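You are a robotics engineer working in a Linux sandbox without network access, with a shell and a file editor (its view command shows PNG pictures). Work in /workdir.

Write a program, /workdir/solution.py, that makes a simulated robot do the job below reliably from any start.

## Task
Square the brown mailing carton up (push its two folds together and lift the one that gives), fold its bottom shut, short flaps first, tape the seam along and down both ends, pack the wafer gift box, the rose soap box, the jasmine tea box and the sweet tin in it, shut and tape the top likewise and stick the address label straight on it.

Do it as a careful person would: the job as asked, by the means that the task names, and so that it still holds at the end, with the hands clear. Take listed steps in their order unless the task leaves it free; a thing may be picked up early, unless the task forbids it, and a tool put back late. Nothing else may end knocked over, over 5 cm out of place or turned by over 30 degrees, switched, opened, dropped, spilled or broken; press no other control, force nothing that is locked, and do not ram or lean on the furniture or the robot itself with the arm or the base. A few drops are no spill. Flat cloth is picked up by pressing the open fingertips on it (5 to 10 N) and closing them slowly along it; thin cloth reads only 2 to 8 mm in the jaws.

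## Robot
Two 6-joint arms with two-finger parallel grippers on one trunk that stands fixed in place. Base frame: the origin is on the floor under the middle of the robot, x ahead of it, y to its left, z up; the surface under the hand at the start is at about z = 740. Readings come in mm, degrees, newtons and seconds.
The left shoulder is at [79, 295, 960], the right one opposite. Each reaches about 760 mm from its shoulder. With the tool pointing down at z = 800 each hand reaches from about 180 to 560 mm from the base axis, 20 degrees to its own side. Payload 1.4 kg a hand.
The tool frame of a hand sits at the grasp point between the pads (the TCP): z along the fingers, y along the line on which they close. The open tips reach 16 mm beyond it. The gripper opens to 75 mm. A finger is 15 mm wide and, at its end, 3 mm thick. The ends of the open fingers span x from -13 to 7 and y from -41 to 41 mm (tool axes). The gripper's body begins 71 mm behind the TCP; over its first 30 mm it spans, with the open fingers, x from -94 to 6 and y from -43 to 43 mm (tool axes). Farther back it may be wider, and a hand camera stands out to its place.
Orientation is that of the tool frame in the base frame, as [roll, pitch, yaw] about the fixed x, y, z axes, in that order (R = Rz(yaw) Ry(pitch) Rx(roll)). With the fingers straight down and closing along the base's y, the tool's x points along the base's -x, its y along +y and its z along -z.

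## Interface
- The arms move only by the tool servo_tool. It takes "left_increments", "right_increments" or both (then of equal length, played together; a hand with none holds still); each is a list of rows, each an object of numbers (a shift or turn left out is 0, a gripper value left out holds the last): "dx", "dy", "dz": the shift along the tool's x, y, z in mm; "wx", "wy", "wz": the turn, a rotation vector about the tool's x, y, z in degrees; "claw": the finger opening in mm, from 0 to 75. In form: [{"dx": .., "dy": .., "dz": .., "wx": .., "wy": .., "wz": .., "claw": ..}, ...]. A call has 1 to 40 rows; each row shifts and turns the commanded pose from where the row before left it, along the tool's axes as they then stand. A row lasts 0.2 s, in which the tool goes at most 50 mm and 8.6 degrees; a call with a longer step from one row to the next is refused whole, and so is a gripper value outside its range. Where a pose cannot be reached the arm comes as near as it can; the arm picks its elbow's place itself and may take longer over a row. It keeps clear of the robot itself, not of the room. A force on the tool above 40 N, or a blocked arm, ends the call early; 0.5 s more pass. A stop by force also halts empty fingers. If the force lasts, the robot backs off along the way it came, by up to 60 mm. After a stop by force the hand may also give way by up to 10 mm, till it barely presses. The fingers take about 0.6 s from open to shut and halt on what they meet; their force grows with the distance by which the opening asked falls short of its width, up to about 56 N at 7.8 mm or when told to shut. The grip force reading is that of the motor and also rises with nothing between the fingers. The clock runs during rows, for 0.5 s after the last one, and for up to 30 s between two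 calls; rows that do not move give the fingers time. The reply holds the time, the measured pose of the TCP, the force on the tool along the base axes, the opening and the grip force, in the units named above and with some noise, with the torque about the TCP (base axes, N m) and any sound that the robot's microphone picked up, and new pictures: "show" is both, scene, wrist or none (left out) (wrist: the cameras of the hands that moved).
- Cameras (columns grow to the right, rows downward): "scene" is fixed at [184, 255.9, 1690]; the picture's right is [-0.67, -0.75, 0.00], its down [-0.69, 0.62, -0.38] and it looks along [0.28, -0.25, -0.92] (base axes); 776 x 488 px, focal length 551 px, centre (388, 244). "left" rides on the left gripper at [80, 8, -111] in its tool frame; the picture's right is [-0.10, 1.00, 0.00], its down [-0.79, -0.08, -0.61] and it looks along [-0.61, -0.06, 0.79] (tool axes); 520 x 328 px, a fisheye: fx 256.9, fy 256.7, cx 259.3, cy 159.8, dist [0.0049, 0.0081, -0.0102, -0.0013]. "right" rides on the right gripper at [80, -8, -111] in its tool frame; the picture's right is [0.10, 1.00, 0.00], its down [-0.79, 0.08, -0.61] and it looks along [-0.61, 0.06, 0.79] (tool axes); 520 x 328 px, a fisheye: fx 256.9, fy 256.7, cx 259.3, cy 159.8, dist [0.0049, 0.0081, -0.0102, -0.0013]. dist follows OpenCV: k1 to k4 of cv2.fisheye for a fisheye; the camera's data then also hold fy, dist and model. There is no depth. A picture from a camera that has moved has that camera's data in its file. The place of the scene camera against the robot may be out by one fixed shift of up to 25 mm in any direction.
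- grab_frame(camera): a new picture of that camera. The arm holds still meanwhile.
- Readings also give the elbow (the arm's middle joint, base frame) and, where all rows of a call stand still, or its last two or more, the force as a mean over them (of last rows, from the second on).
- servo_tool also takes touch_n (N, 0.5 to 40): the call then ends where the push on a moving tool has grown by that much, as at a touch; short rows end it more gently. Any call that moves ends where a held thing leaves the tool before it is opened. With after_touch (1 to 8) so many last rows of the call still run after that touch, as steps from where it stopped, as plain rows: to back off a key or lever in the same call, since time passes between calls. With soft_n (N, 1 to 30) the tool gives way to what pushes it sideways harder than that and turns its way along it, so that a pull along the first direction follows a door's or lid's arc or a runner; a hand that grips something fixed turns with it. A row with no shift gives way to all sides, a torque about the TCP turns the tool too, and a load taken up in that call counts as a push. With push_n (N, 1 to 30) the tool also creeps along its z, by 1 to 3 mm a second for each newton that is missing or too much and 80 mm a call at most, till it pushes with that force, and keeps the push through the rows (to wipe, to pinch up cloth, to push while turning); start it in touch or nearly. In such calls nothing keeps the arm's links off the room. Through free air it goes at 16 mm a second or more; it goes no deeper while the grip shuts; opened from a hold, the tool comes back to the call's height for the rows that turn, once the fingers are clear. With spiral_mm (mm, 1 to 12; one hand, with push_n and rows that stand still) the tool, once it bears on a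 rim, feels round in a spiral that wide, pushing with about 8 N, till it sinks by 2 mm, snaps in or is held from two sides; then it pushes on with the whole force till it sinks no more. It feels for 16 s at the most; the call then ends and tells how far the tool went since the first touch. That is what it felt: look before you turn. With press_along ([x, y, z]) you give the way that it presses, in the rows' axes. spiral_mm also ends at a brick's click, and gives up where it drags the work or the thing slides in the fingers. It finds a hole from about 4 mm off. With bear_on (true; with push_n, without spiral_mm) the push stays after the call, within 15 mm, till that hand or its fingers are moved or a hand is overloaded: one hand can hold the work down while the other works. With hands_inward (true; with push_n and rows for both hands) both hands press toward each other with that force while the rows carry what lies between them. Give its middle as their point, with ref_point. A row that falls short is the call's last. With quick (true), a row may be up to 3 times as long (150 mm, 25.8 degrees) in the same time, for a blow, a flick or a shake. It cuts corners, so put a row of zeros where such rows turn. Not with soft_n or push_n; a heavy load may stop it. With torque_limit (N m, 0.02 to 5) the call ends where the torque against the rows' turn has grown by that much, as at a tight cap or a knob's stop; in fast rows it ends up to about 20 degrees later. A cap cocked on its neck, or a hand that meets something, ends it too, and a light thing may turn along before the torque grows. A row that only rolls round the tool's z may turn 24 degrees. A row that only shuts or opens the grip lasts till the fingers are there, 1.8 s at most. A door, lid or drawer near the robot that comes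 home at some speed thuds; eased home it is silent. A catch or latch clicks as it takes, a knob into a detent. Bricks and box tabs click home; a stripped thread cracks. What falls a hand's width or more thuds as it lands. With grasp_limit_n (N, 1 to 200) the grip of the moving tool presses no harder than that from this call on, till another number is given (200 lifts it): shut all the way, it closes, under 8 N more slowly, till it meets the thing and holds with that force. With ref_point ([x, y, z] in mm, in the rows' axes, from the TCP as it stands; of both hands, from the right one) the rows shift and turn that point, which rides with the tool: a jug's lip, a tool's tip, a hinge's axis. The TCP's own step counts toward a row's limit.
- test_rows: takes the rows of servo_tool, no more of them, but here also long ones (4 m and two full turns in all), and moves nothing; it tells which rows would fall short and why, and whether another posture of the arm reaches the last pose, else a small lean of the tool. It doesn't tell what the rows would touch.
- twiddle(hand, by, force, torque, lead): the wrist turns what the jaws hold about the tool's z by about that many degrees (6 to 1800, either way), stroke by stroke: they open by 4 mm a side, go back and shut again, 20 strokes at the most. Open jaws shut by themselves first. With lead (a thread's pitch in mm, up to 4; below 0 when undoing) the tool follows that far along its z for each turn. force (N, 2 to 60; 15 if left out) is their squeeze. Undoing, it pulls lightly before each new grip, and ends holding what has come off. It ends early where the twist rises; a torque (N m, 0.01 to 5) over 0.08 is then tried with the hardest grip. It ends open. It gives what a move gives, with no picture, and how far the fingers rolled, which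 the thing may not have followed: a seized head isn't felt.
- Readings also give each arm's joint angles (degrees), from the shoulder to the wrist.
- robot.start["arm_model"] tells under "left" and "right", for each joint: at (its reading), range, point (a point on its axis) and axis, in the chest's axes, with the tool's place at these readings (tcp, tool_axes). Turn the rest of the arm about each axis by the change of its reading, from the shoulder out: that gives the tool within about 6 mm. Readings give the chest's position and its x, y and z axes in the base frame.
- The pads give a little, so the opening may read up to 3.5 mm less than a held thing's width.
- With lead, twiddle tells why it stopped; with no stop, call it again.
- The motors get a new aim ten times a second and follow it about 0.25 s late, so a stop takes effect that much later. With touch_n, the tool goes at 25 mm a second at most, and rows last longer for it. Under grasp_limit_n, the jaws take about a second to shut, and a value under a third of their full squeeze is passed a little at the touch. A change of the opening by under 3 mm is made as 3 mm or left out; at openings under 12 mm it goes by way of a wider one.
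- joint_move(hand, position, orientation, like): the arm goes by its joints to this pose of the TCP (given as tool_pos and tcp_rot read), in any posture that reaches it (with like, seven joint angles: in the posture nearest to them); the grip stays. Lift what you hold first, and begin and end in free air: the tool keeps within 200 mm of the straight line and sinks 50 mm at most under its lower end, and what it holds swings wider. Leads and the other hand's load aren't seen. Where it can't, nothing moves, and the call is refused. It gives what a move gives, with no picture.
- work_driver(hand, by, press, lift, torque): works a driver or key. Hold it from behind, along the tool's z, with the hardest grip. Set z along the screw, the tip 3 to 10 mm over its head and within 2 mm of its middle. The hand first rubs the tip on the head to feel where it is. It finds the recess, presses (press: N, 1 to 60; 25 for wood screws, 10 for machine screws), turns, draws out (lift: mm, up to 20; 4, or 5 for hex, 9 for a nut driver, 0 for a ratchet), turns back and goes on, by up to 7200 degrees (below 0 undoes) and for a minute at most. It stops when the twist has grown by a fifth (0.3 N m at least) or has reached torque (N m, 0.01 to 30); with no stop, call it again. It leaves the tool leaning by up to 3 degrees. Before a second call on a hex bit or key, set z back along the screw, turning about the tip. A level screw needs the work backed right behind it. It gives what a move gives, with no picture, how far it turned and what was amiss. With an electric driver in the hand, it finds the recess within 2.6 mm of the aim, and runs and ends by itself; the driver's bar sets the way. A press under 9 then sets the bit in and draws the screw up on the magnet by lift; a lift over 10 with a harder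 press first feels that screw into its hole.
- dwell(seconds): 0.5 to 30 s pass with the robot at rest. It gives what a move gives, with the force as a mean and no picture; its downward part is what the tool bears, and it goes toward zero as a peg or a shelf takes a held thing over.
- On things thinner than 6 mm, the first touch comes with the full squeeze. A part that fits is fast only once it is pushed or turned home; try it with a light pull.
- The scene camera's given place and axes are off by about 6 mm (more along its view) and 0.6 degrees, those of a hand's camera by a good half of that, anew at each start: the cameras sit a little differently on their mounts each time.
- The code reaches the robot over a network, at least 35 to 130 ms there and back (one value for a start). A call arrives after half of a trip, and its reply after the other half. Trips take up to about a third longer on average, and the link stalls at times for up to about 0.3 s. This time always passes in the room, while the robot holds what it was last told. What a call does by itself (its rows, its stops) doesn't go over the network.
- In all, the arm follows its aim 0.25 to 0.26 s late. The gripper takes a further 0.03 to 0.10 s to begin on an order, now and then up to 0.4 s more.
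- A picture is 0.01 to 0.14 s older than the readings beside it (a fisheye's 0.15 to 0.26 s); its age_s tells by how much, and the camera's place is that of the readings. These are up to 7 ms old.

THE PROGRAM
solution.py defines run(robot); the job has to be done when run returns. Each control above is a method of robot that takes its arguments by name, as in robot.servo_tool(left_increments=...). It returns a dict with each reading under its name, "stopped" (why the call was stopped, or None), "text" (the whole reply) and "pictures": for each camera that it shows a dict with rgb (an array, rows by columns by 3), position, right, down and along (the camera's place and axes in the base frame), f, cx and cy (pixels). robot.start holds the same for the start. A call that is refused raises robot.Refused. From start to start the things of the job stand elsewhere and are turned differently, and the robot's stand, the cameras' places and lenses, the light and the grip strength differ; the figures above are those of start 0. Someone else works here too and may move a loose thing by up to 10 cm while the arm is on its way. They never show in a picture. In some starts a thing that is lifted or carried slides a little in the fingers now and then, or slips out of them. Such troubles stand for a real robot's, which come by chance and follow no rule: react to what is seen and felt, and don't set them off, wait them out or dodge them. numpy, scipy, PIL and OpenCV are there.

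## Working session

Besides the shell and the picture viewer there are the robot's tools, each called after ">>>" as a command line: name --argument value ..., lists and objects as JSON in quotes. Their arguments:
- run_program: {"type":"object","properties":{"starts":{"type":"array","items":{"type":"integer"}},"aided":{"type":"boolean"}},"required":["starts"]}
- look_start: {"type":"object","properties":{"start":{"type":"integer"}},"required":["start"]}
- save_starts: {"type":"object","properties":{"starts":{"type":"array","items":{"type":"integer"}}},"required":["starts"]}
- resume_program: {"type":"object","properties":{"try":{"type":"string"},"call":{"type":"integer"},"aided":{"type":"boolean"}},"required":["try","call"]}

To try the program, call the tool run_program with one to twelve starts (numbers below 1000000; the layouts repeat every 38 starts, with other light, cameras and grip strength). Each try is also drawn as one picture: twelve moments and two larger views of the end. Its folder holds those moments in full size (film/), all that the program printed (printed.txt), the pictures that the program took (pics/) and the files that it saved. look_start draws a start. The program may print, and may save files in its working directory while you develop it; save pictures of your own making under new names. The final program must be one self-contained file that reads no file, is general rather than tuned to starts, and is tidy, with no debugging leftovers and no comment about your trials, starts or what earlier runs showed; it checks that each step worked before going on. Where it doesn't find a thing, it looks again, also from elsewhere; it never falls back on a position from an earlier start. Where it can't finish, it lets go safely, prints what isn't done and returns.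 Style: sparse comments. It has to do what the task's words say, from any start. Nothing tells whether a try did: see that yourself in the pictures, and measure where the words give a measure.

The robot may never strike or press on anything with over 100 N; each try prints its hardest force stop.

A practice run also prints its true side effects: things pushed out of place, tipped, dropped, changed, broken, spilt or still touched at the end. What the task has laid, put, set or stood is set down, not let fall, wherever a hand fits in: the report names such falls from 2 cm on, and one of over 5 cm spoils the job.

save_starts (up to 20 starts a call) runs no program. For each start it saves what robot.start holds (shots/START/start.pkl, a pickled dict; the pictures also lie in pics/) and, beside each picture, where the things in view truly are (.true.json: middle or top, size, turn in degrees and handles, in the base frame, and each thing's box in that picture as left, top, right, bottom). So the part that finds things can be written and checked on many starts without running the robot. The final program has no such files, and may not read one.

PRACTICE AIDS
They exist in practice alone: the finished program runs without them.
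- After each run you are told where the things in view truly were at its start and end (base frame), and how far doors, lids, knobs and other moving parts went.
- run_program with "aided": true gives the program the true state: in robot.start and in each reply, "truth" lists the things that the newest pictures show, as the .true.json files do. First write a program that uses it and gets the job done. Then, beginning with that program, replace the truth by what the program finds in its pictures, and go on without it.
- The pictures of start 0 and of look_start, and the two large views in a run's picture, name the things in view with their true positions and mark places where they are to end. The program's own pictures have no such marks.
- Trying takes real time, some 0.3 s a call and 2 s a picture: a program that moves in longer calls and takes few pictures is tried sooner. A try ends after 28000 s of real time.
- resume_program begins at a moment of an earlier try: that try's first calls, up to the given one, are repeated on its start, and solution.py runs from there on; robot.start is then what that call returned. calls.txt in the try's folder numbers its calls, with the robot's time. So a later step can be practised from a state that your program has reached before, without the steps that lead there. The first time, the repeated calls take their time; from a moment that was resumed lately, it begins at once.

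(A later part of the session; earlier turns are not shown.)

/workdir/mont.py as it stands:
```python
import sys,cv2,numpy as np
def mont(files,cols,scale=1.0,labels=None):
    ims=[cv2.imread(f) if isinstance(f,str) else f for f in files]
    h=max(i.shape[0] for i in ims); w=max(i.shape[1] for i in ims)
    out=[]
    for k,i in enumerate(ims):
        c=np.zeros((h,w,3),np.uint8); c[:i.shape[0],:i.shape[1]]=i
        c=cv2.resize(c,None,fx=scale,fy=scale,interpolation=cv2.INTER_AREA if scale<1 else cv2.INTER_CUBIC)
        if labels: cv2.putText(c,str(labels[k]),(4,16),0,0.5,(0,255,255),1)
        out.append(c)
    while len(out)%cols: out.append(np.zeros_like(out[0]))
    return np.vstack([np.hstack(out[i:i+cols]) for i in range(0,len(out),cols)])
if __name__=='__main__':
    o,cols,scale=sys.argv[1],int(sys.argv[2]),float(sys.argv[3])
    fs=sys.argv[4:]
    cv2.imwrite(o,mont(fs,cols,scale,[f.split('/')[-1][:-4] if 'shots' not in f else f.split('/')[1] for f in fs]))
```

View /workdir/v/a.png

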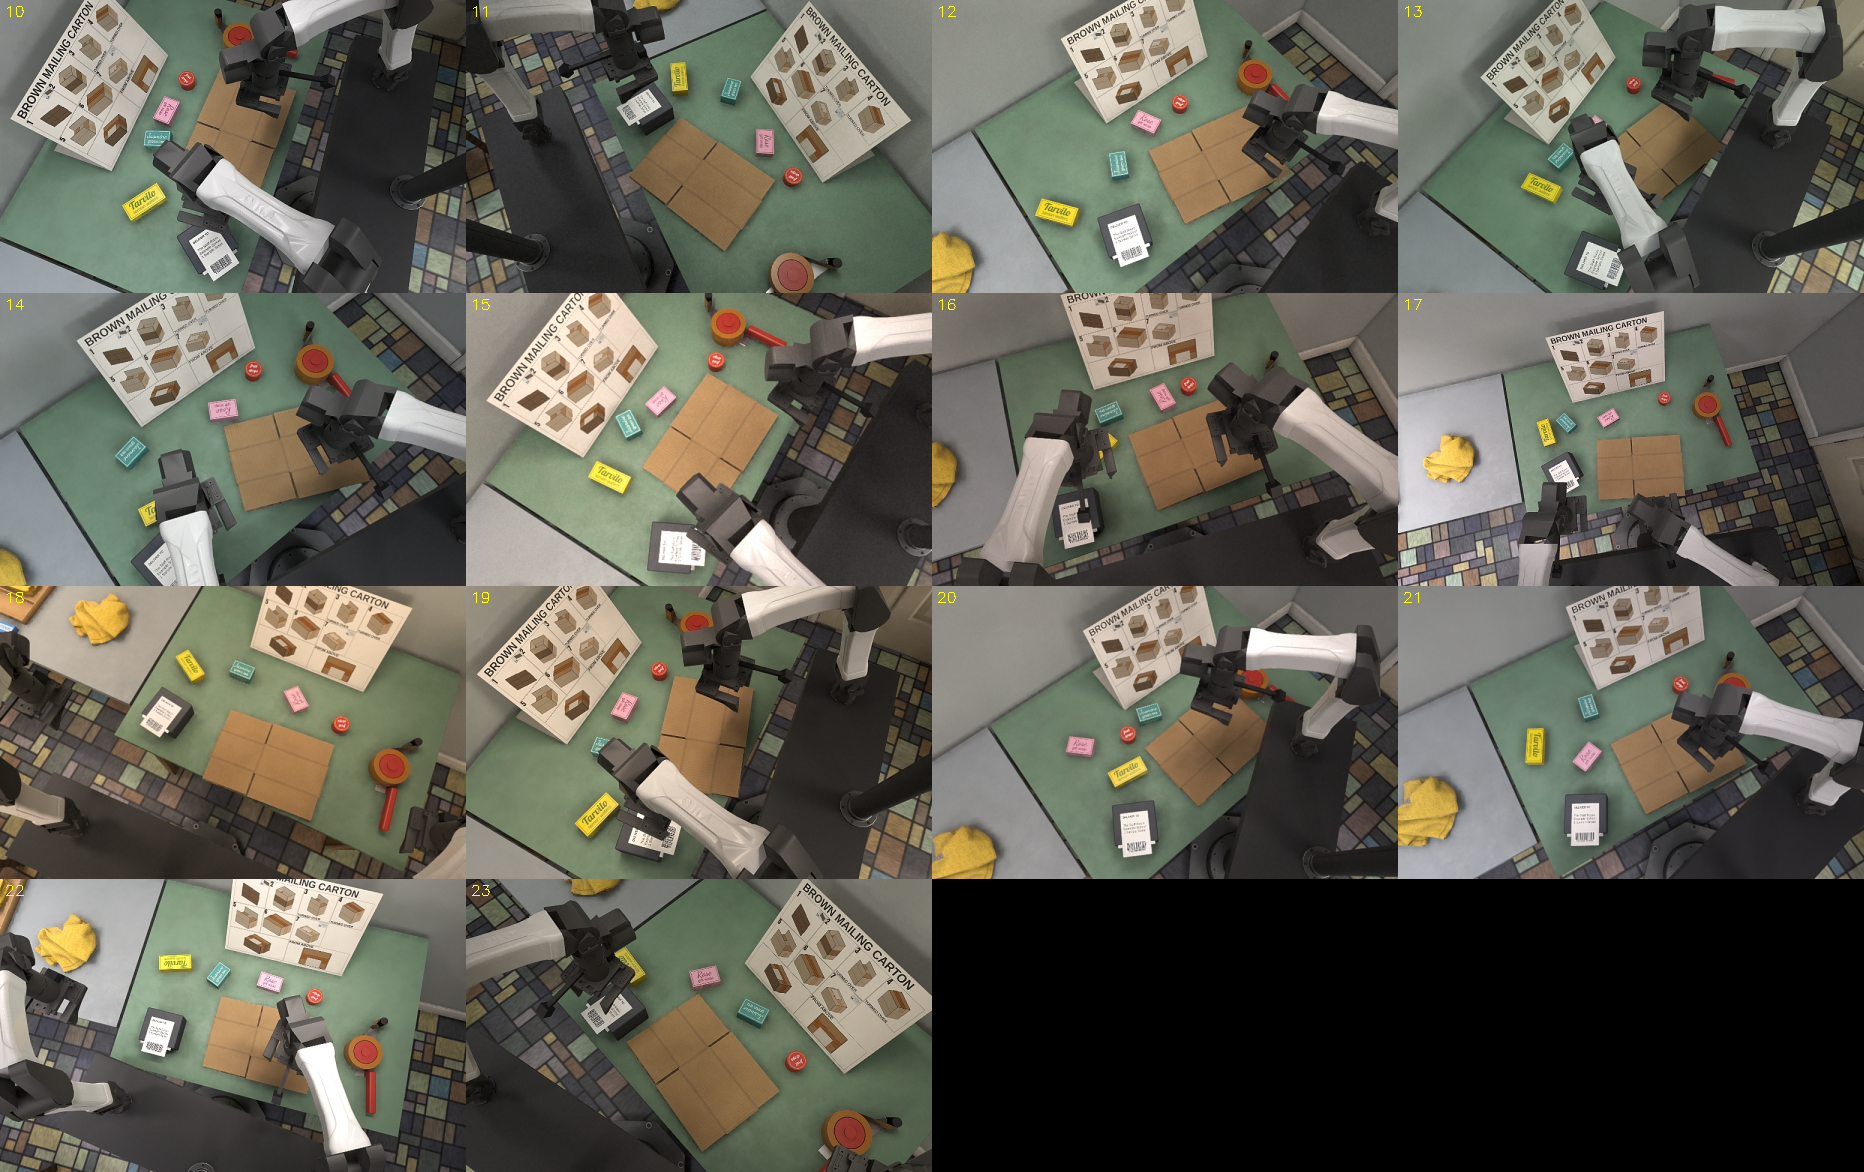

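View /workdir/v/b.png

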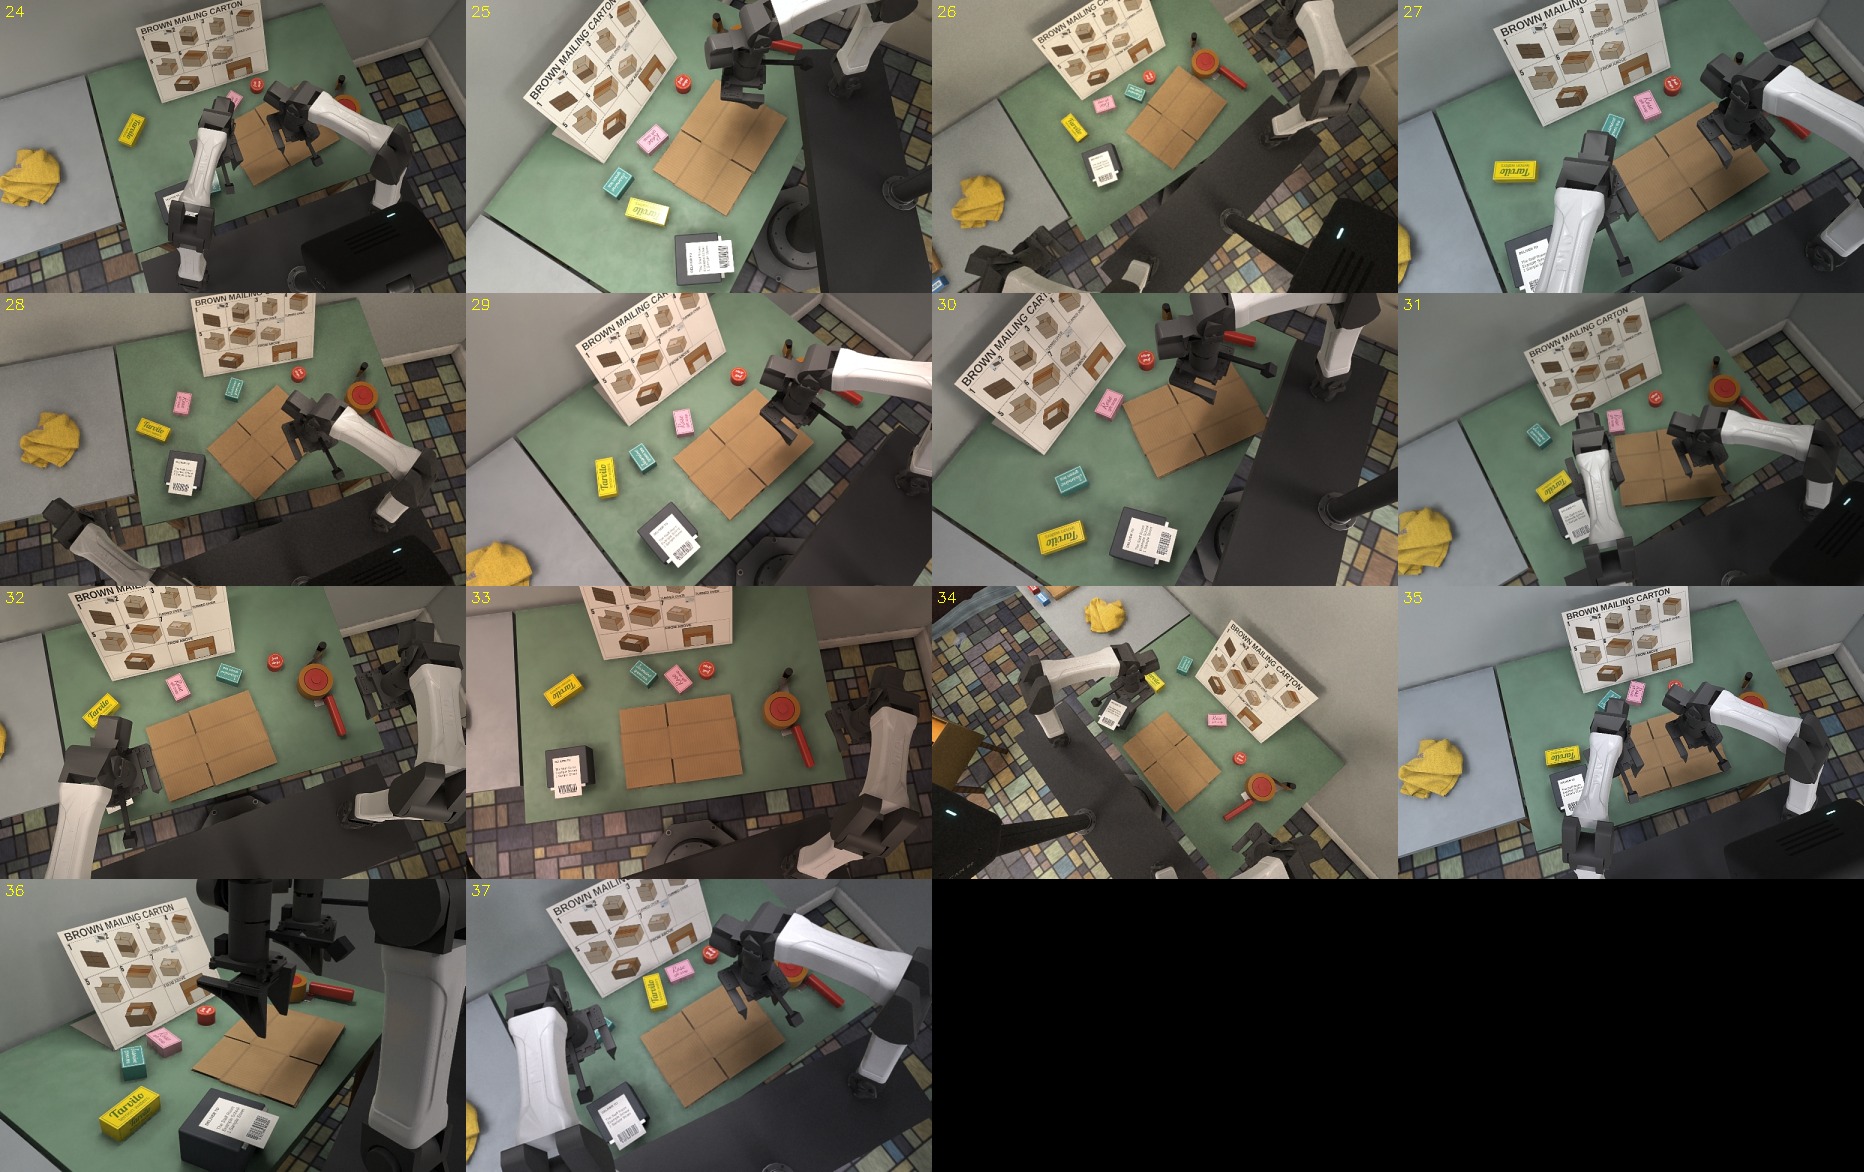

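```bash
cd /workdir
python3 - <<'EOF'
import cv2
from mont import mont
a=cv2.imread('shots/36/pics/000_scene.png'); b=cv2.imread('shots/3/pics/000_scene.png')
cv2.imwrite('v/a.png',mont([a,b],1,1.6))
EOF
python3 - <<'EOF'
import pickle
for s in [0,1,6,18]:
    d=pickle.load(open(f'/workdir/shots/{s}/start.pkl','rb'))
    print(d['left_tool_pos'],d['left_tcp_rot'],d['right_tool_pos'],d['right_tcp_rot'])
    print(d['arm_model']['right'])
    print({k:v for k,v in d['pictures']['right'].items() if k!='rgb'})
EOF
```

```text
[322.7, 229.0, 954.6] [179.7, 0.1, -180.0] [322.4, -90.9, 954.1] [179.8, 0.4, -179.9]
{'at': [34.35, 21.59, 0.0, 84.6, 73.34, 90.06, 34.21], 'range': [[-148.0, 173.0], [-88.0, 118.0], [0.0, 0.0], [2.0, 175.0], [-88.0, 88.0], [2.0, 178.0], [-118.0, 118.0]], 'point': [[60.0, -300.0, -40.9], [76.5, -288.7, 0.0], [76.5, -288.7, 0.0], [156.7, -233.9, 245.5], [364.8, -91.7, 234.8], [397.9, -69.1, 161.1], [365.6, -91.2, 125.5]], 'axis': [[0.0, 0.0, 1.0], [-0.5642, 0.8256, 0.0], [0.0, 0.0, 0.0], [-0.5642, 0.8256, 0.0], [-0.5642, 0.8256, 0.0], [-0.8256, -0.5642, -0.0083], [0.0075, 0.0038, -1.0]], 'slides': [False, False, False, False, False, False, False], 'tcp': [322.5, -90.8, -5.8], 'tool_axes': [[-1.0, -0.0024, -0.0075], [-0.0024, 1.0, 0.0037], [0.0075, 0.0038, -1.0]]}
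{'position': array([ 241.5,  -99.9, 1065.7]), 'right': array([-0.1005,  0.995 ,  0.003 ]), 'down': array([0.7824, 0.0772, 0.618 ]), 'along': array([ 0.6146,  0.0644, -0.7862]), 'f': 256.9, 'cx': 259.3, 'cy': 159.8, 'fy': 256.7, 'dist': array([ 0.0049,  0.0081, -0.0102, -0.0013]), 'model': 'fisheye', 'age_s': 0.222}
[312.7, 115.1, 955.0] [-179.7, -0.1, 179.8] [306.8, -131.1, 1003.6] [179.7, -0.1, -179.9]
{'at': [30.0, 14.39, 0.0, 83.0, 82.6, 89.7, 29.94], 'range': [[-148.0, 173.0], [-88.0, 118.0], [0.0, 0.0], [2.0, 175.0], [-88.0, 88.0], [2.0, 178.0], [-118.0, 118.0]], 'point': [[60.0, -300.0, -40.9], [77.3, -290.0, 0.0], [77.3, -290.0, 0.0], [134.1, -257.2, 255.7], [351.2, -131.8, 283.7], [385.4, -112.1, 209.7], [351.1, -131.7, 174.4]], 'axis': [[0.0, 0.0, 1.0], [-0.5, 0.866, 0.0], [0.0, 0.0, 0.0], [-0.5, 0.866, 0.0], [-0.5, 0.866, 0.0], [-0.866, -0.5, -0.0002], [-0.0025, 0.0047, -1.0]], 'slides': [False, False, False, False, False, False, False], 'tcp': [306.8, -131.1, 43.5], 'tool_axes': [[-1.0, -0.0012, 0.0025], [-0.0011, 1.0, 0.0047], [-0.0025, 0.0047, -1.0]]}
{'position': array([ 226.3, -140.2, 1115.5]), 'right': array([-0.1001,  0.995 ,  0.0044]), 'down': array([0.7885, 0.0767, 0.6102]), 'along': array([ 0.6068,  0.0646, -0.7922]), 'f': 256.9, 'cx': 259.3, 'cy': 159.8, 'fy': 256.7, 'dist': array([ 0.0049,  0.0081, -0.0102, -0.0013]), 'model': 'fisheye', 'age_s': 0.189}
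[244.2, 484.4, 1014.9] [179.0, 0.1, -179.9] [275.0, -439.2, 997.0] [-179.2, -0.5, -180.0]
{'at': [-27.71, 4.88, 0.0, 95.72, 79.46, 90.92, -27.76], 'range': [[-148.0, 173.0], [-88.0, 118.0], [0.0, 0.0], [2.0, 175.0], [-88.0, 88.0], [2.0, 178.0], [-118.0, 118.0]], 'point': [[60.0, -300.0, -40.9], [77.7, -309.3, 0.0], [77.7, -309.3, 0.0], [97.6, -319.7, 263.0], [320.6, -436.8, 276.9], [355.5, -455.2, 202.9], [320.2, -437.3, 167.6]], 'axis': [[0.0, 0.0, 1.0], [0.465, 0.8853, 0.0], [0.0, 0.0, 0.0], [0.465, 0.8853, 0.0], [0.465, 0.8853, 0.0], [-0.8853, 0.465, 0.0011], [-0.0085, -0.0137, -0.9999]], 'slides': [False, False, False, False, False, False, False], 'tcp': [275.1, -439.1, 37.0], 'tool_axes': [[-1.0, -0.0009, 0.0085], [-0.001, 0.9999, -0.0137], [-0.0085, -0.0137, -0.9999]]}
{'position': array([ 195.6, -446. , 1109.8]), 'right': array([-0.0982,  0.9951, -0.0114]), 'down': array([0.7925, 0.0851, 0.6039]), 'along': array([ 0.6019,  0.0503, -0.797 ]), 'f': 256.9, 'cx': 259.3, 'cy': 159.8, 'fy': 256.7, 'dist': array([ 0.0049,  0.0081, -0.0102, -0.0013]), 'model': 'fisheye', 'age_s': 0.229}
[266.1, 460.7, 987.0] [179.2, 0.1, -179.9] [322.1, -529.9, 954.5] [-179.0, -0.1, 179.9]
{'at': [-36.49, 24.3, 0.0, 80.79, 74.4, 90.89, -36.42], 'range': [[-148.0, 173.0], [-88.0, 118.0], [0.0, 0.0], [2.0, 175.0], [-88.0, 88.0], [2.0, 178.0], [-118.0, 118.0]], 'point': [[60.0, -300.0, -40.9], [76.1, -311.9, 0.0], [76.1, -311.9, 0.0], [163.4, -376.5, 240.6], [366.2, -526.5, 234.7], [398.4, -550.4, 161.1], [366.6, -527.5, 125.5]], 'axis': [[0.0, 0.0, 1.0], [0.5947, 0.8039, 0.0], [0.0, 0.0, 0.0], [0.5947, 0.8039, 0.0], [0.5947, 0.8039, 0.0], [-0.8039, 0.5947, -0.0088], [-0.0022, -0.0177, -0.9998]], 'slides': [False, False, False, False, False, False, False], 'tcp': [322.3, -529.8, -5.4], 'tool_axes':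 [[-1.0, 0.0014, 0.0022], [0.0013, 0.9998, -0.0177], [-0.0022, -0.0177, -0.9998]]}
{'position': array([ 242.1, -536.2, 1066.7]), 'right': array([-0.0944,  0.9954, -0.0173]), 'down': array([0.7895, 0.0854, 0.6078]), 'along': array([ 0.6065,  0.0437, -0.7939]), 'f': 256.9, 'cx': 259.3, 'cy': 159.8, 'fy': 256.7, 'dist': array([ 0.0049,  0.0081, -0.0102, -0.0013]), 'model': 'fisheye', 'age_s': 0.162}
```

View /workdir/v/a.png

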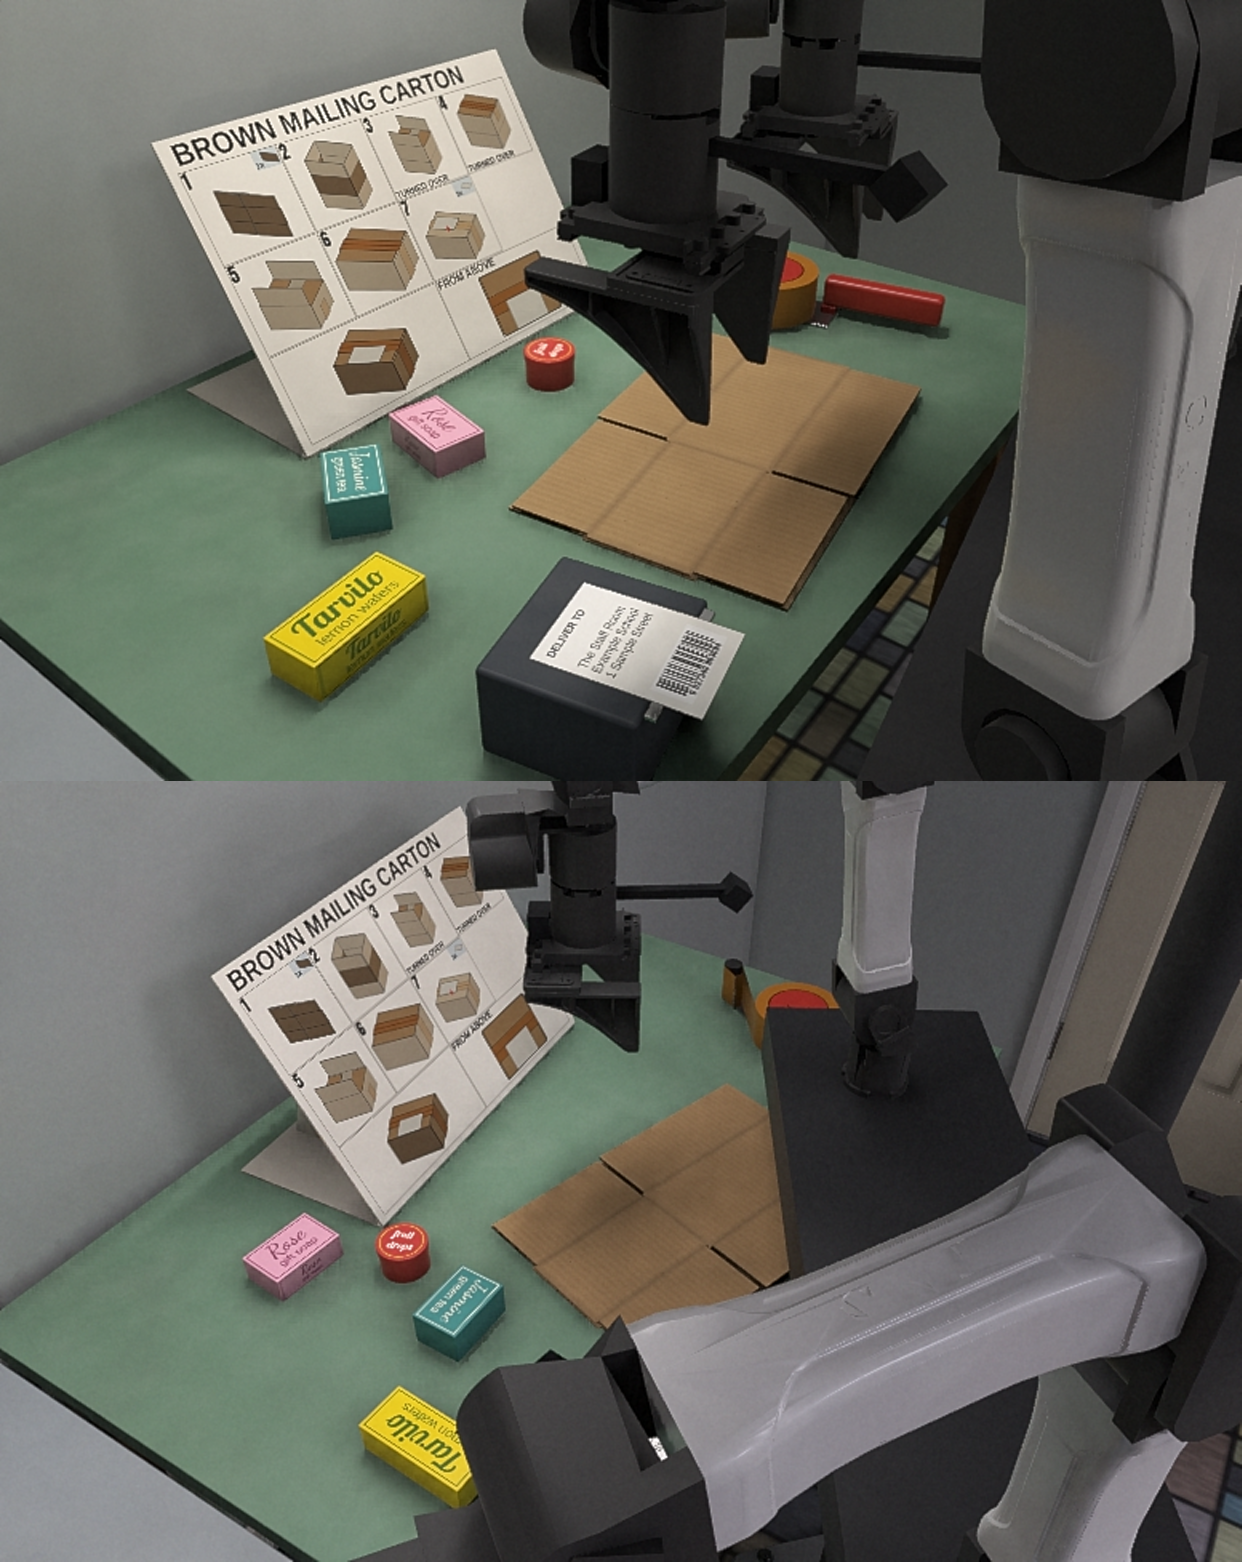

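```bash
cd /workdir; mkdir -p src; cat > kin.py <<'EOF'
import numpy as np
from scipy.spatial.transform import Rotation as Rot
def fk_model(m,q):
    R=np.eye(3);p=np.zeros(3)
    for i in range(7):
        a=np.array(m['axis'][i])
        if np.linalg.norm(a)<0.5: continue
        a=a/np.linalg.norm(a);pt=np.array(m['point'][i])
        Ri=Rot.from_rotvec(a*np.radians(q[i]-m['at'][i])).as_matrix()
        p=p+R@(pt-Ri@pt);R=R@Ri
    return R@np.array(m['tcp'])+p+[0,0,960], R@np.array(m['tool_axes']).T
if __name__=='__main__':
    import pickle
    np.set_printoptions(precision=2,suppress=True)
    for s in [0,1,6,18]:
      d=pickle.load(open(f'shots/{s}/start.pkl','rb'))
      for h in ['left','right']:
        m=d['arm_model'][h]
        # all points/axes at zero config
        q=[0,0,0,90,90,90,0]
        R=np.eye(3);p=np.zeros(3);P=[];A=[]
        for i in range(7):
            a=np.array(m['axis'][i])
            if np.linalg.norm(a)<0.5: continue
            a=a/np.linalg.norm(a);pt=np.array(m['point'][i])
            P.append(R@pt+p);A.append(R@a)
            Ri=Rot.from_rotvec(a*np.radians(q[i]-m['at'][i])).as_matrix()
            p=p+R@(pt-Ri@pt);R=R@Ri
        print(s,h,np.array(P).ravel(),fk_model(m,q)[0])
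        if s==0: print(np.array(A),fk_model(m,q)[1])
EOF
python3 kin.py
```

```text
0 left [ 60.   300.   -40.9   80.04 299.96   0.    79.96 300.01 264.03 325.
 300.   324.01 364.5  300.01 249.99 325.02 299.95 214.71] [ 281.    299.96 1043.68]
[[ 0.  0. -1.]
 [ 0.  1.  0.]
 [ 0.  1. -0.]
 [ 0.  1.  0.]
 [ 1. -0. -0.]
 [ 0. -0.  1.]] [[-1.  0. -0.]
 [ 0.  1.  0.]
 [ 0.  0. -1.]]
0 right [  60.   -300.    -40.9    80.   -299.98    0.     79.98 -299.99  264.02
  325.02 -300.    324.02  364.49 -300.02  249.99  325.06 -300.01  214.71] [ 281.   -300.   1043.73]
[[ 0.  0.  1.]
 [ 0.  1.  0.]
 [ 0.  1. -0.]
 [ 0.  1. -0.]
 [-1.  0. -0.]
 [ 0. -0. -1.]] [[-1.  0.  0.]
 [ 0.  1. -0.]
 [-0. -0. -1.]]
1 left [ 60.   300.   -40.9   80.03 299.96   0.    79.96 299.97 264.02 325.03
 300.   324.   364.52 300.04 249.99 325.01 299.96 214.7 ] [ 281.03  300.04 1043.69]
1 right [  60.   -300.    -40.9    79.98 -299.99    0.     79.97 -299.98  263.98
  325.   -299.94  323.99  364.45 -299.97  249.99  324.94 -299.98  214.69] [ 280.97 -299.94 1043.68]
6 left [ 60.   300.   -40.9   79.99 300.04   0.    79.98 299.97 263.98 325.01
 299.98 324.01 364.55 299.97 250.03 325.01 300.03 214.69] [ 281.05  299.97 1043.73]
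6 right [  60.   -300.    -40.9    79.99 -300.     -0.     79.99 -299.96  263.96
  325.01 -299.93  323.95  364.55 -299.99  249.99  325.01 -299.99  214.65] [ 281.   -299.97 1043.66]
18 left [ 60.   300.   -40.9   80.   299.98   0.    80.01 299.98 264.   325.04
 299.96 324.   364.51 299.96 250.04 325.04 299.99 214.7 ] [ 281.06  299.97 1043.74]
18 right [  60.   -300.    -40.9    80.02 -299.99   -0.     79.99 -300.01  263.98
  325.07 -300.    323.95  364.52 -300.07  249.99  325.02 -300.02  214.74] [ 280.99 -300.06 1043.73]
```

```bash
cd /workdir
cat > src/base.py <<'EOF'
import numpy as np
import cv2
from scipy.spatial.transform import Rotation as Rot

HANDS = ("left", "right")
SIDE = {"left": 1.0, "right": -1.0}
UP = np.array([0.0, 0.0, 1.0])


def vec(*a):
    return np.array(a, float)


def unit(v):
    v = np.asarray(v, float)
    return v / np.linalg.norm(v)


def rot(axis, deg):
    return Rot.from_rotvec(unit(axis) * np.radians(deg)).as_matrix()


def rx(deg):
    return rot((1, 0, 0), deg)


def ry(deg):
    return rot((0, 1, 0), deg)


def rz(deg):
    return rot((0, 0, 1), deg)


def rotvec(R):
    return np.degrees(Rot.from_matrix(R).as_rotvec())


def wrap(a, period=360.0):
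    return (a + period / 2) % period - period / 2


def pose(p, R=None):
    T = np.eye(4)
    T[:3, 3] = p
    if R is not None:
        T[:3, :3] = R
    return T


def inv(T):
    return pose(-T[:3, :3].T @ T[:3, 3], T[:3, :3].T)


def apply(T, p):
    return np.asarray(p, float) @ T[:3, :3].T + T[:3, 3]


def shifted(T, d):
    return pose(T[:3, 3] + np.asarray(d, float), T[:3, :3])


def blend(A, B, s):
    w = Rot.from_matrix(A[:3, :3].T @ B[:3, :3]).as_rotvec()
    return pose(A[:3, 3] * (1 - s) + B[:3, 3] * s, A[:3, :3] @ Rot.from_rotvec(w * s).as_matrix())


def gap(A, B):
    return np.linalg.norm(A[:3, 3] - B[:3, 3]), np.linalg.norm(rotvec(A[:3, :3].T @ B[:3, :3]))


def axes(z, x):
    """Tool axes with the fingers along z and the camera's side as near to x as may be."""
    z = unit(z)
    x = unit(np.asarray(x, float) - z * np.dot(x, z))
    return np.column_stack([x, np.cross(z, x), z])


DOWN = np.diag([-1.0, 1.0, -1.0])


def down(yaw=0.0, lean=0.0):
    """Fingers down, camera behind them as seen along yaw, tips leaning forward by lean."""
    return rz(yaw) @ ry(-lean) @ DOWN


# ---------------------------------------------------------------- arm model

UPPER, FORE, WRIST = 264.0, float(np.hypot(245, 60)), 74.0
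FORE_BEND = float(np.degrees(np.arctan2(60, 245)))
TOOL = vec(44, 0, 166.3)
Q_LO = vec(-148, -88, 2, -88, 2, -118)
Q_HI = vec(148, 118, 175, 88, 178, 118)


def joints_of(hand, reading):
    q = np.array(reading, float)[[0, 1, 3, 4, 5, 6]]
    if hand == "left":
        q[0], q[4], q[5] = -q[0], 180 - q[4], -q[5]
    return q


def chain(hand, q):
    """Tool pose, and the place and axis of each joint."""
    base = vec(60, 300 * SIDE[hand], 960)
    R1 = rz(q[0])
    shoulder = base + R1 @ vec(20, 0, 0)
    elbow = shoulder + R1 @ ry(q[1]) @ vec(0, 0, UPPER)
    wrist = elbow + R1 @ ry(q[1] + q[2] - FORE_BEND) @ vec(0, 0, FORE)
    R4 = R1 @ ry(q[1] + q[2] + q[3] - 180)
    cross = wrist - R4[:, 2] * WRIST
    R = R4 @ rx(90 - q[4]) @ rz(-q[5]) @ DOWN
    places = np.array([base, shoulder, elbow, wrist, cross, cross])
    turns = np.array([UP, R1[:, 1], R1[:, 1], R1[:, 1], -R4[:, 0], R[:, 2]])
    return pose(cross + R @ TOOL, R), places, turns


def solve(hand, T):
    """Joint angles for a pose, and how far (degrees) they stay inside their ranges."""
    R = T[:3, :3]
    d = T[:3, 3] - R @ TOOL - vec(60, 300 * SIDE[hand], 960)
    q1 = np.degrees(np.arctan2(d[1], d[0]))
    M = rz(-q1) @ R @ DOWN
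    roll = np.degrees(np.arcsin(np.clip(-M[1, 2], -1, 1)))
    pitch = np.degrees(np.arctan2(M[0, 2], M[2, 2]))
    pitch = wrap(pitch + 60) - 60
    q6 = -np.degrees(np.arctan2(M[1, 0], M[1, 1]))
    r = np.hypot(d[0], d[1]) - 20 + WRIST * np.sin(np.radians(pitch))
    z = d[2] + WRIST * np.cos(np.radians(pitch))
    reach = np.hypot(r, z)
    c = (reach ** 2 - UPPER ** 2 - FORE ** 2) / (2 * UPPER * FORE)
    bend = np.arccos(np.clip(c, -1, 1))
    q2 = np.degrees(np.arctan2(r, z) - np.arctan2(FORE * np.sin(bend), UPPER + FORE * np.cos(bend)))
    q3 = np.degrees(bend) + FORE_BEND
    q = vec(q1, q2, q3, pitch + 180 - q2 - q3, 90 - roll, q6)
    spare = min((q - Q_LO).min(), (Q_HI - q).min(), (UPPER + FORE - 6 - reach) * 0.5)
    return q, spare


def read_pose(reply, hand):
    return pose(reply[hand + "_tool_pos"], Rot.from_euler("xyz", reply[hand + "_tcp_rot"], degrees=True).as_matrix())
EOF
cat > src/x1.py <<'EOF'

import pickle,time
class Bot:
    def __init__(s,robot):
        s.r=robot; s.last=robot.start
        s.cmd={h:read_pose(robot.start,h) for h in HANDS}
        s.log=[]
    def go(s,show=None,step=40,turn=7,still=2,claw=None,**tg):
        n=1
        for h,T in tg.items():
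            d,a=gap(s.cmd[h],T); n=max(n,int(np.ceil(max(d/step,a/turn))))
        rows={}
        for h,T in tg.items():
            A=s.cmd[h]; prev=A; L=[]
            for i in range(n+still):
                B=blend(A,T,min(1,(i+1)/n)); D=inv(prev)@B; w=rotvec(D[:3,:3]); prev=B
                L.append(dict(dx=D[0,3],dy=D[1,3],dz=D[2,3],wx=w[0],wy=w[1],wz=w[2]))
                if claw is not None: L[-1]['claw']=claw
            rows[h+'_increments']=L; s.cmd[h]=T
        if show: rows['show']=show
        t0=time.time()
        r=s.r.servo_tool(**rows); s.last=r
        s.log.append(dict(r,cmd=dict(s.cmd)))
        for h in tg:
            M=read_pose(r,h)
            print(h,'t',r['t'],'err',np.round(M[:3,3]-s.cmd[h][:3,3],1),np.round(rotvec(M[:3,:3]@s.cmd[h][:3,:3].T),1),r[h+'_contact_force'],r['stopped'],np.round(solve(h,M)[0]-joints_of(h,r[h+'_joint angles']),1),'real',round(time.time()-t0,1))
        return r
def run(robot):
    b=Bot(robot)
    print([k for k in dir(robot) if not k.startswith('_')])
    for i in range(3): r=b.go(left=b.cmd['left'],right=b.cmd['right'])
    print(r['text'])
    r=b.go(left=pose((300,420,950),down(0)),right=pose((300,-420,950),down(0)),show='both')
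    r=b.go(left=pose((330,350,860),down(0,20)),right=pose((440,-400,860),down(0,0)),show='wrist')
    r=b.go(left=pose((280,350,840),down(0,45)),right=pose((520,-390,840),down(0,0)),show='wrist')
    r=b.go(left=pose((330,220,840),down(-30,0)),right=pose((560,-420,830),down(70,0)),show='wrist')
    r=b.go(left=pose((400,150,800),down(-80,0)),right=pose((480,-420,830),down(70,0)),show='wrist')
    r=b.go(right=pose((480,-360,860),down(0,0)))
    r=b.go(right=pose((480,-340,830),down(-80,0)),show='wrist')
    r=b.go(right=pose((560,-320,830),down(-80,0)),show='wrist')
    r=b.go(right=pose((560,-320,900),down(0,0)))
    r=b.go(left=pose((500,300,900),down(-10,0)),right=pose((560,-80,900),down(10,30)),show='both')
    r=b.go(left=pose((300,420,950),down(0)),right=pose((600,-60,950),down(10,40)),show='both')
    pickle.dump(b.log,open('log.pkl','wb'))
EOF
cat src/base.py src/x1.py > solution.py
```

```text
(no output)
```

>>> run_program --starts '[0]' --aided true

```text
start 0: the program ran to its end; ended at 27 s after 14 calls; force stops 0; side effects: none; picture: runs/003_start0/film.png
truly, at the start (base frame, mm): wafer gift box middle [612.0, 263.0, 757.0], turned 159.0 degrees; brown mailing carton inside top [342.0, 15.0, 818.0], turned -107.0 degrees; rose soap box middle [601.0, -78.0, 755.0], turned -165.0 degrees; jasmine tea box middle [581.0, 135.0, 759.0], turned 31.0 degrees; sweet tin middle [616.0, 22.0, 757.0], turned 54.0 degrees; address label middle [376.0, 350.0, 815.0], turned -86.0 degrees; brown mailing carton back wall middle [340.0, -141.0, 751.0], turned to 178.0 degrees (shut 90.0, open 0.0); brown mailing carton back bottom flap middle [255.0, -115.0, 751.0], turned to 0.0 degrees (shut 90.0, open 0.0); label feeder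 middle [402.0, 352.0, 777.0], turned -86.0 degrees; brown mailing carton back top flap middle [425.0, -167.0, 751.0], turned to 0.0 degrees (shut 90.0, open 0.0); brown mailing carton front bottom flap middle [300.0, 28.0, 742.0], turned to 0.0 degrees (shut 90.0, open 0.0); brown mailing carton left wall middle [394.0, 31.0, 748.0], turned to 2.0 degrees (shut 90.0, open 0.0); brown mailing carton left bottom flap middle [312.0, 56.0, 748.0], turned to 0.0 degrees (shut 90.0, open 0.0); brown mailing carton front top flap middle [470.0, -24.0, 742.0], turned to 0.0 degrees (shut 90.0, open 0.0); brown mailing carton left top flap middle [475.0, 6.0, 748.0], turned to 0.0 degrees (shut 90.0, open 0.0); red tape gun middle [500.0, -383.0, 769.0], turned 11.0 degrees
truly, at the end (base frame, mm): brown mailing carton middle [385.0, 2.0, 742.0], turned -107.0 degrees; wafer gift box middle [612.0, 263.0, 757.0], turned 159.0 degrees; brown mailing carton inside top [342.0, 15.0, 818.0], turned -107.0 degrees; rose soap box middle [601.0, -78.0, 755.0], turned -165.0 degrees; jasmine tea box middle [581.0, 135.0, 759.0], turned 31.0 degrees; sweet tin middle [616.0, 22.0, 757.0], turned 54.0 degrees; address label middle [376.0, 350.0, 815.0], turned -86.0 degrees; red tape gun middle [500.0, -383.0, 769.0], turned 11.0 degrees; label feeder middle [402.0, 352.0, 777.0], turned -86.0 degrees; brown mailing carton left wall middle [394.0, 31.0, 748.0], turned to 2.0 degrees (shut 90.0, open 0.0); brown mailing carton left bottom flap middle [312.0, 56.0, 748.0], turned to 0.0 degrees (shut 90.0, open 0.0); brown mailing carton left top flap middle [475.0, 6.0, 748.0], turned to 0.0 degrees (shut 90.0, open 0.0); brown mailing carton front bottom flap middle [300.0, 28.0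, 742.0], turned to 0.0 degrees (shut 90.0, open 0.0); brown mailing carton back top flap middle [425.0, -167.0, 751.0], turned to 0.0 degrees (shut 90.0, open 0.0); brown mailing carton front top flap middle [470.0, -24.0, 742.0], turned to 0.0 degrees (shut 90.0, open 0.0); brown mailing carton back wall middle [340.0, -141.0, 751.0], turned to 178.0 degrees (shut 90.0, open 0.0)
truly, parts that move: brown mailing carton back wall turns from 90 (shut) to 0 (open) degrees: 178 at the start, 178 to 178 on the way, 178 at the end; brown mailing carton back bottom flap turns from 90 (shut) to 0 (open) degrees: 0 at the start, 0 to 0 on the way, 0 at the end; brown mailing carton back top flap turns from 90 (shut) to 0 (open) degrees: 0 at the start, 0 to 0 on the way, 0 at the end; brown mailing carton front bottom flap turns from 90 (shut) to 0 (open) degrees: 0 at the start, 0 to 0 on the way, 0 at the end; brown mailing carton left wall turns from 90 (shut) to 0 (open) degrees: 2 at the start, 2 to 2 on the way, 2 at the end; brown mailing carton left bottom flap turns from 90 (shut) to 0 (open) degrees: 0 at the start, 0 to 0 on the way, 0 at the end; brown mailing carton front top flap turns from 90 (shut) to 0 (open) degrees: 0 at the start, 0 to 0 on the way, 0 at the end; brown mailing carton left top flap turns from 90 (shut) to 0 (open) degrees: 0 at the start, 0 to 0 on the way, 0 at the end
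]
right_mean force: [-0.22, 0.02, 0.13]
right_torque: [0.02, 0.0, -0.05]
right_opening: 75.0
right_gripper_force: 0.1
right_joint angles: [34.4, 21.6, 0.0, 84.6, 73.3, 90.1, 34.2]
right_elbow: [157.0, -234.1, 1205.0]
left joints allow a turn about the tool's z of: [140.0, -110.0]
right joints allow a turn about the tool's z of: [80.0, -160.0]
chest position: [0.1, 0.1, 960.0]
chest axes: [[1.0, 0.0, 0.0], [0.0, 1.0, 0.0], [0.0, 0.0, 1.0]]
left t 6.2 err [-1.1 -0.3 -0.4] [0.4 0.1 0.2] [-0.5, -0.7, -0.4] None [ 0. -0. -0. -0. -0.  0.] real 5.3
right t 6.2 err [ 0.6 -2.8 -2. ] [-0.2  0.  -0. ] [-1.1, -0.5, -0.5] None [-0.  0.  0.  0. -0. -0.] real 5.3
left t 8.2 err [0.6 3.  0.9] [-0.1  0.2 -0. ] [-0.1, 0.2, 1.0] None [-0.  -0.  -0.  -0.1 -0.  -0. ] real 4.1
right t 8.2 err [ 3.1 -3.6  1.4] [-0.2 -0.5 -0.1] [-1.6, -0.8, -0.8] None [-0.  0.  0.  0. -0. -0.] real 4.1
left t 9.6 err [ 5.7 -0.8  2.5] [-0.2  2.8  0.1] [2.2, -0.3, 0.4] None [ 0.   0.   0.  -0.1  0.  -0. ] real 2.9
right t 9.6 err [ 0.9 -3.2  1.5] [-0.  -0.2 -0.1] [-8.4, 1.3, -0.3] None [ 0.   0.1 -0.2  0.1 -0.   0. ] real 2.9
left t 12.7 err [ 4.7  0.9 -0.8] [-0.2  1.8  0.4] [-1.5, 1.7, 0.3] None [ 0.  -0.   0.1 -0.1  0.1 -0.1] real 6.0
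right t 12.7 err [-1.8  0.5 -4.3] [ 0.   0.3 -0.4] [2.3, 0.4, -0.8] None [-0.1 -0.1  0.4 -0.2  0.   0. ] real 6.0
left t 15.5 err [ 2.2  1.2 -2.2] [0.  2.1 0.4] [-0.4, 0.7, 0.3] None [-0. -0. -0. -0.  0. -0.] real 4.8
right t 15.5 err [-0.5  0.4 -3. ] [-0.1  0.4 -0.2] [2.2, -0.3, -0.1] None [ 0.   0.  -0.1 -0.   0.   0. ] real 4.8
right t 18.6 err [ 0.  -1.6  0.8] [ 0.  -0.2  0.3] [-1.4, -0.3, 0.3] None [ 0.1 -0.   0.1 -0.   0.1 -0. ] real 4.1
right t 22.1 err [ 0.1  0.2 -4.1] [0.1 0.3 0.2] [3.7, -0.5, 0.3] None [-0.   0.  -0.1  0.   0.  -0. ] real 5.1
right t 23.6 err [ 1.4 -3.2  1.6] [ 0.  -0.7  0. ] [-3.5, 0.5, -0.3] None [ 0.   0.1 -0.2  0.1 -0.   0. ] real 2.8
right t 24.9 err [ 20.3  -6.5 -54.5] [  2.5  -5.5 -63.5] [0.0, 1.4, 0.0] None [ 0.1 -0.3  0.6 -0.3  0.   0. ] real 1.9
left t 25.8 err [ -87.6 -137.4  -94. ] [ -1.3   2.  -64. ] [-1.6, 0.4, -0.5] None [-0.   0.  -0.1  0.1  0.  -0. ] real 3.0
right t 25.8 err [  18.7 -241.6  -57.3] [ 16.9  23.9 -70.4] [-5.1, 0.6, -0.2] None [-0.  -0.1  0.2 -0.2 -0.  -0. ] real 3.0
left t 26.6 err [ 114.7 -217.3 -137.7] [ -1.5   2.1 -71.8] [4.5, -1.6, -0.2] None [-0.   0.   0.1 -0.1  0.   0.1] real 2.9
right t 26.6 err [ -13.2 -264.9 -103.9] [ 22.   31.2 -68.6] [-1.6, 0.2, 0.0] None [ 0.  -0.1  0.2 -0.1  0.  -0.1] real 2.9
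```

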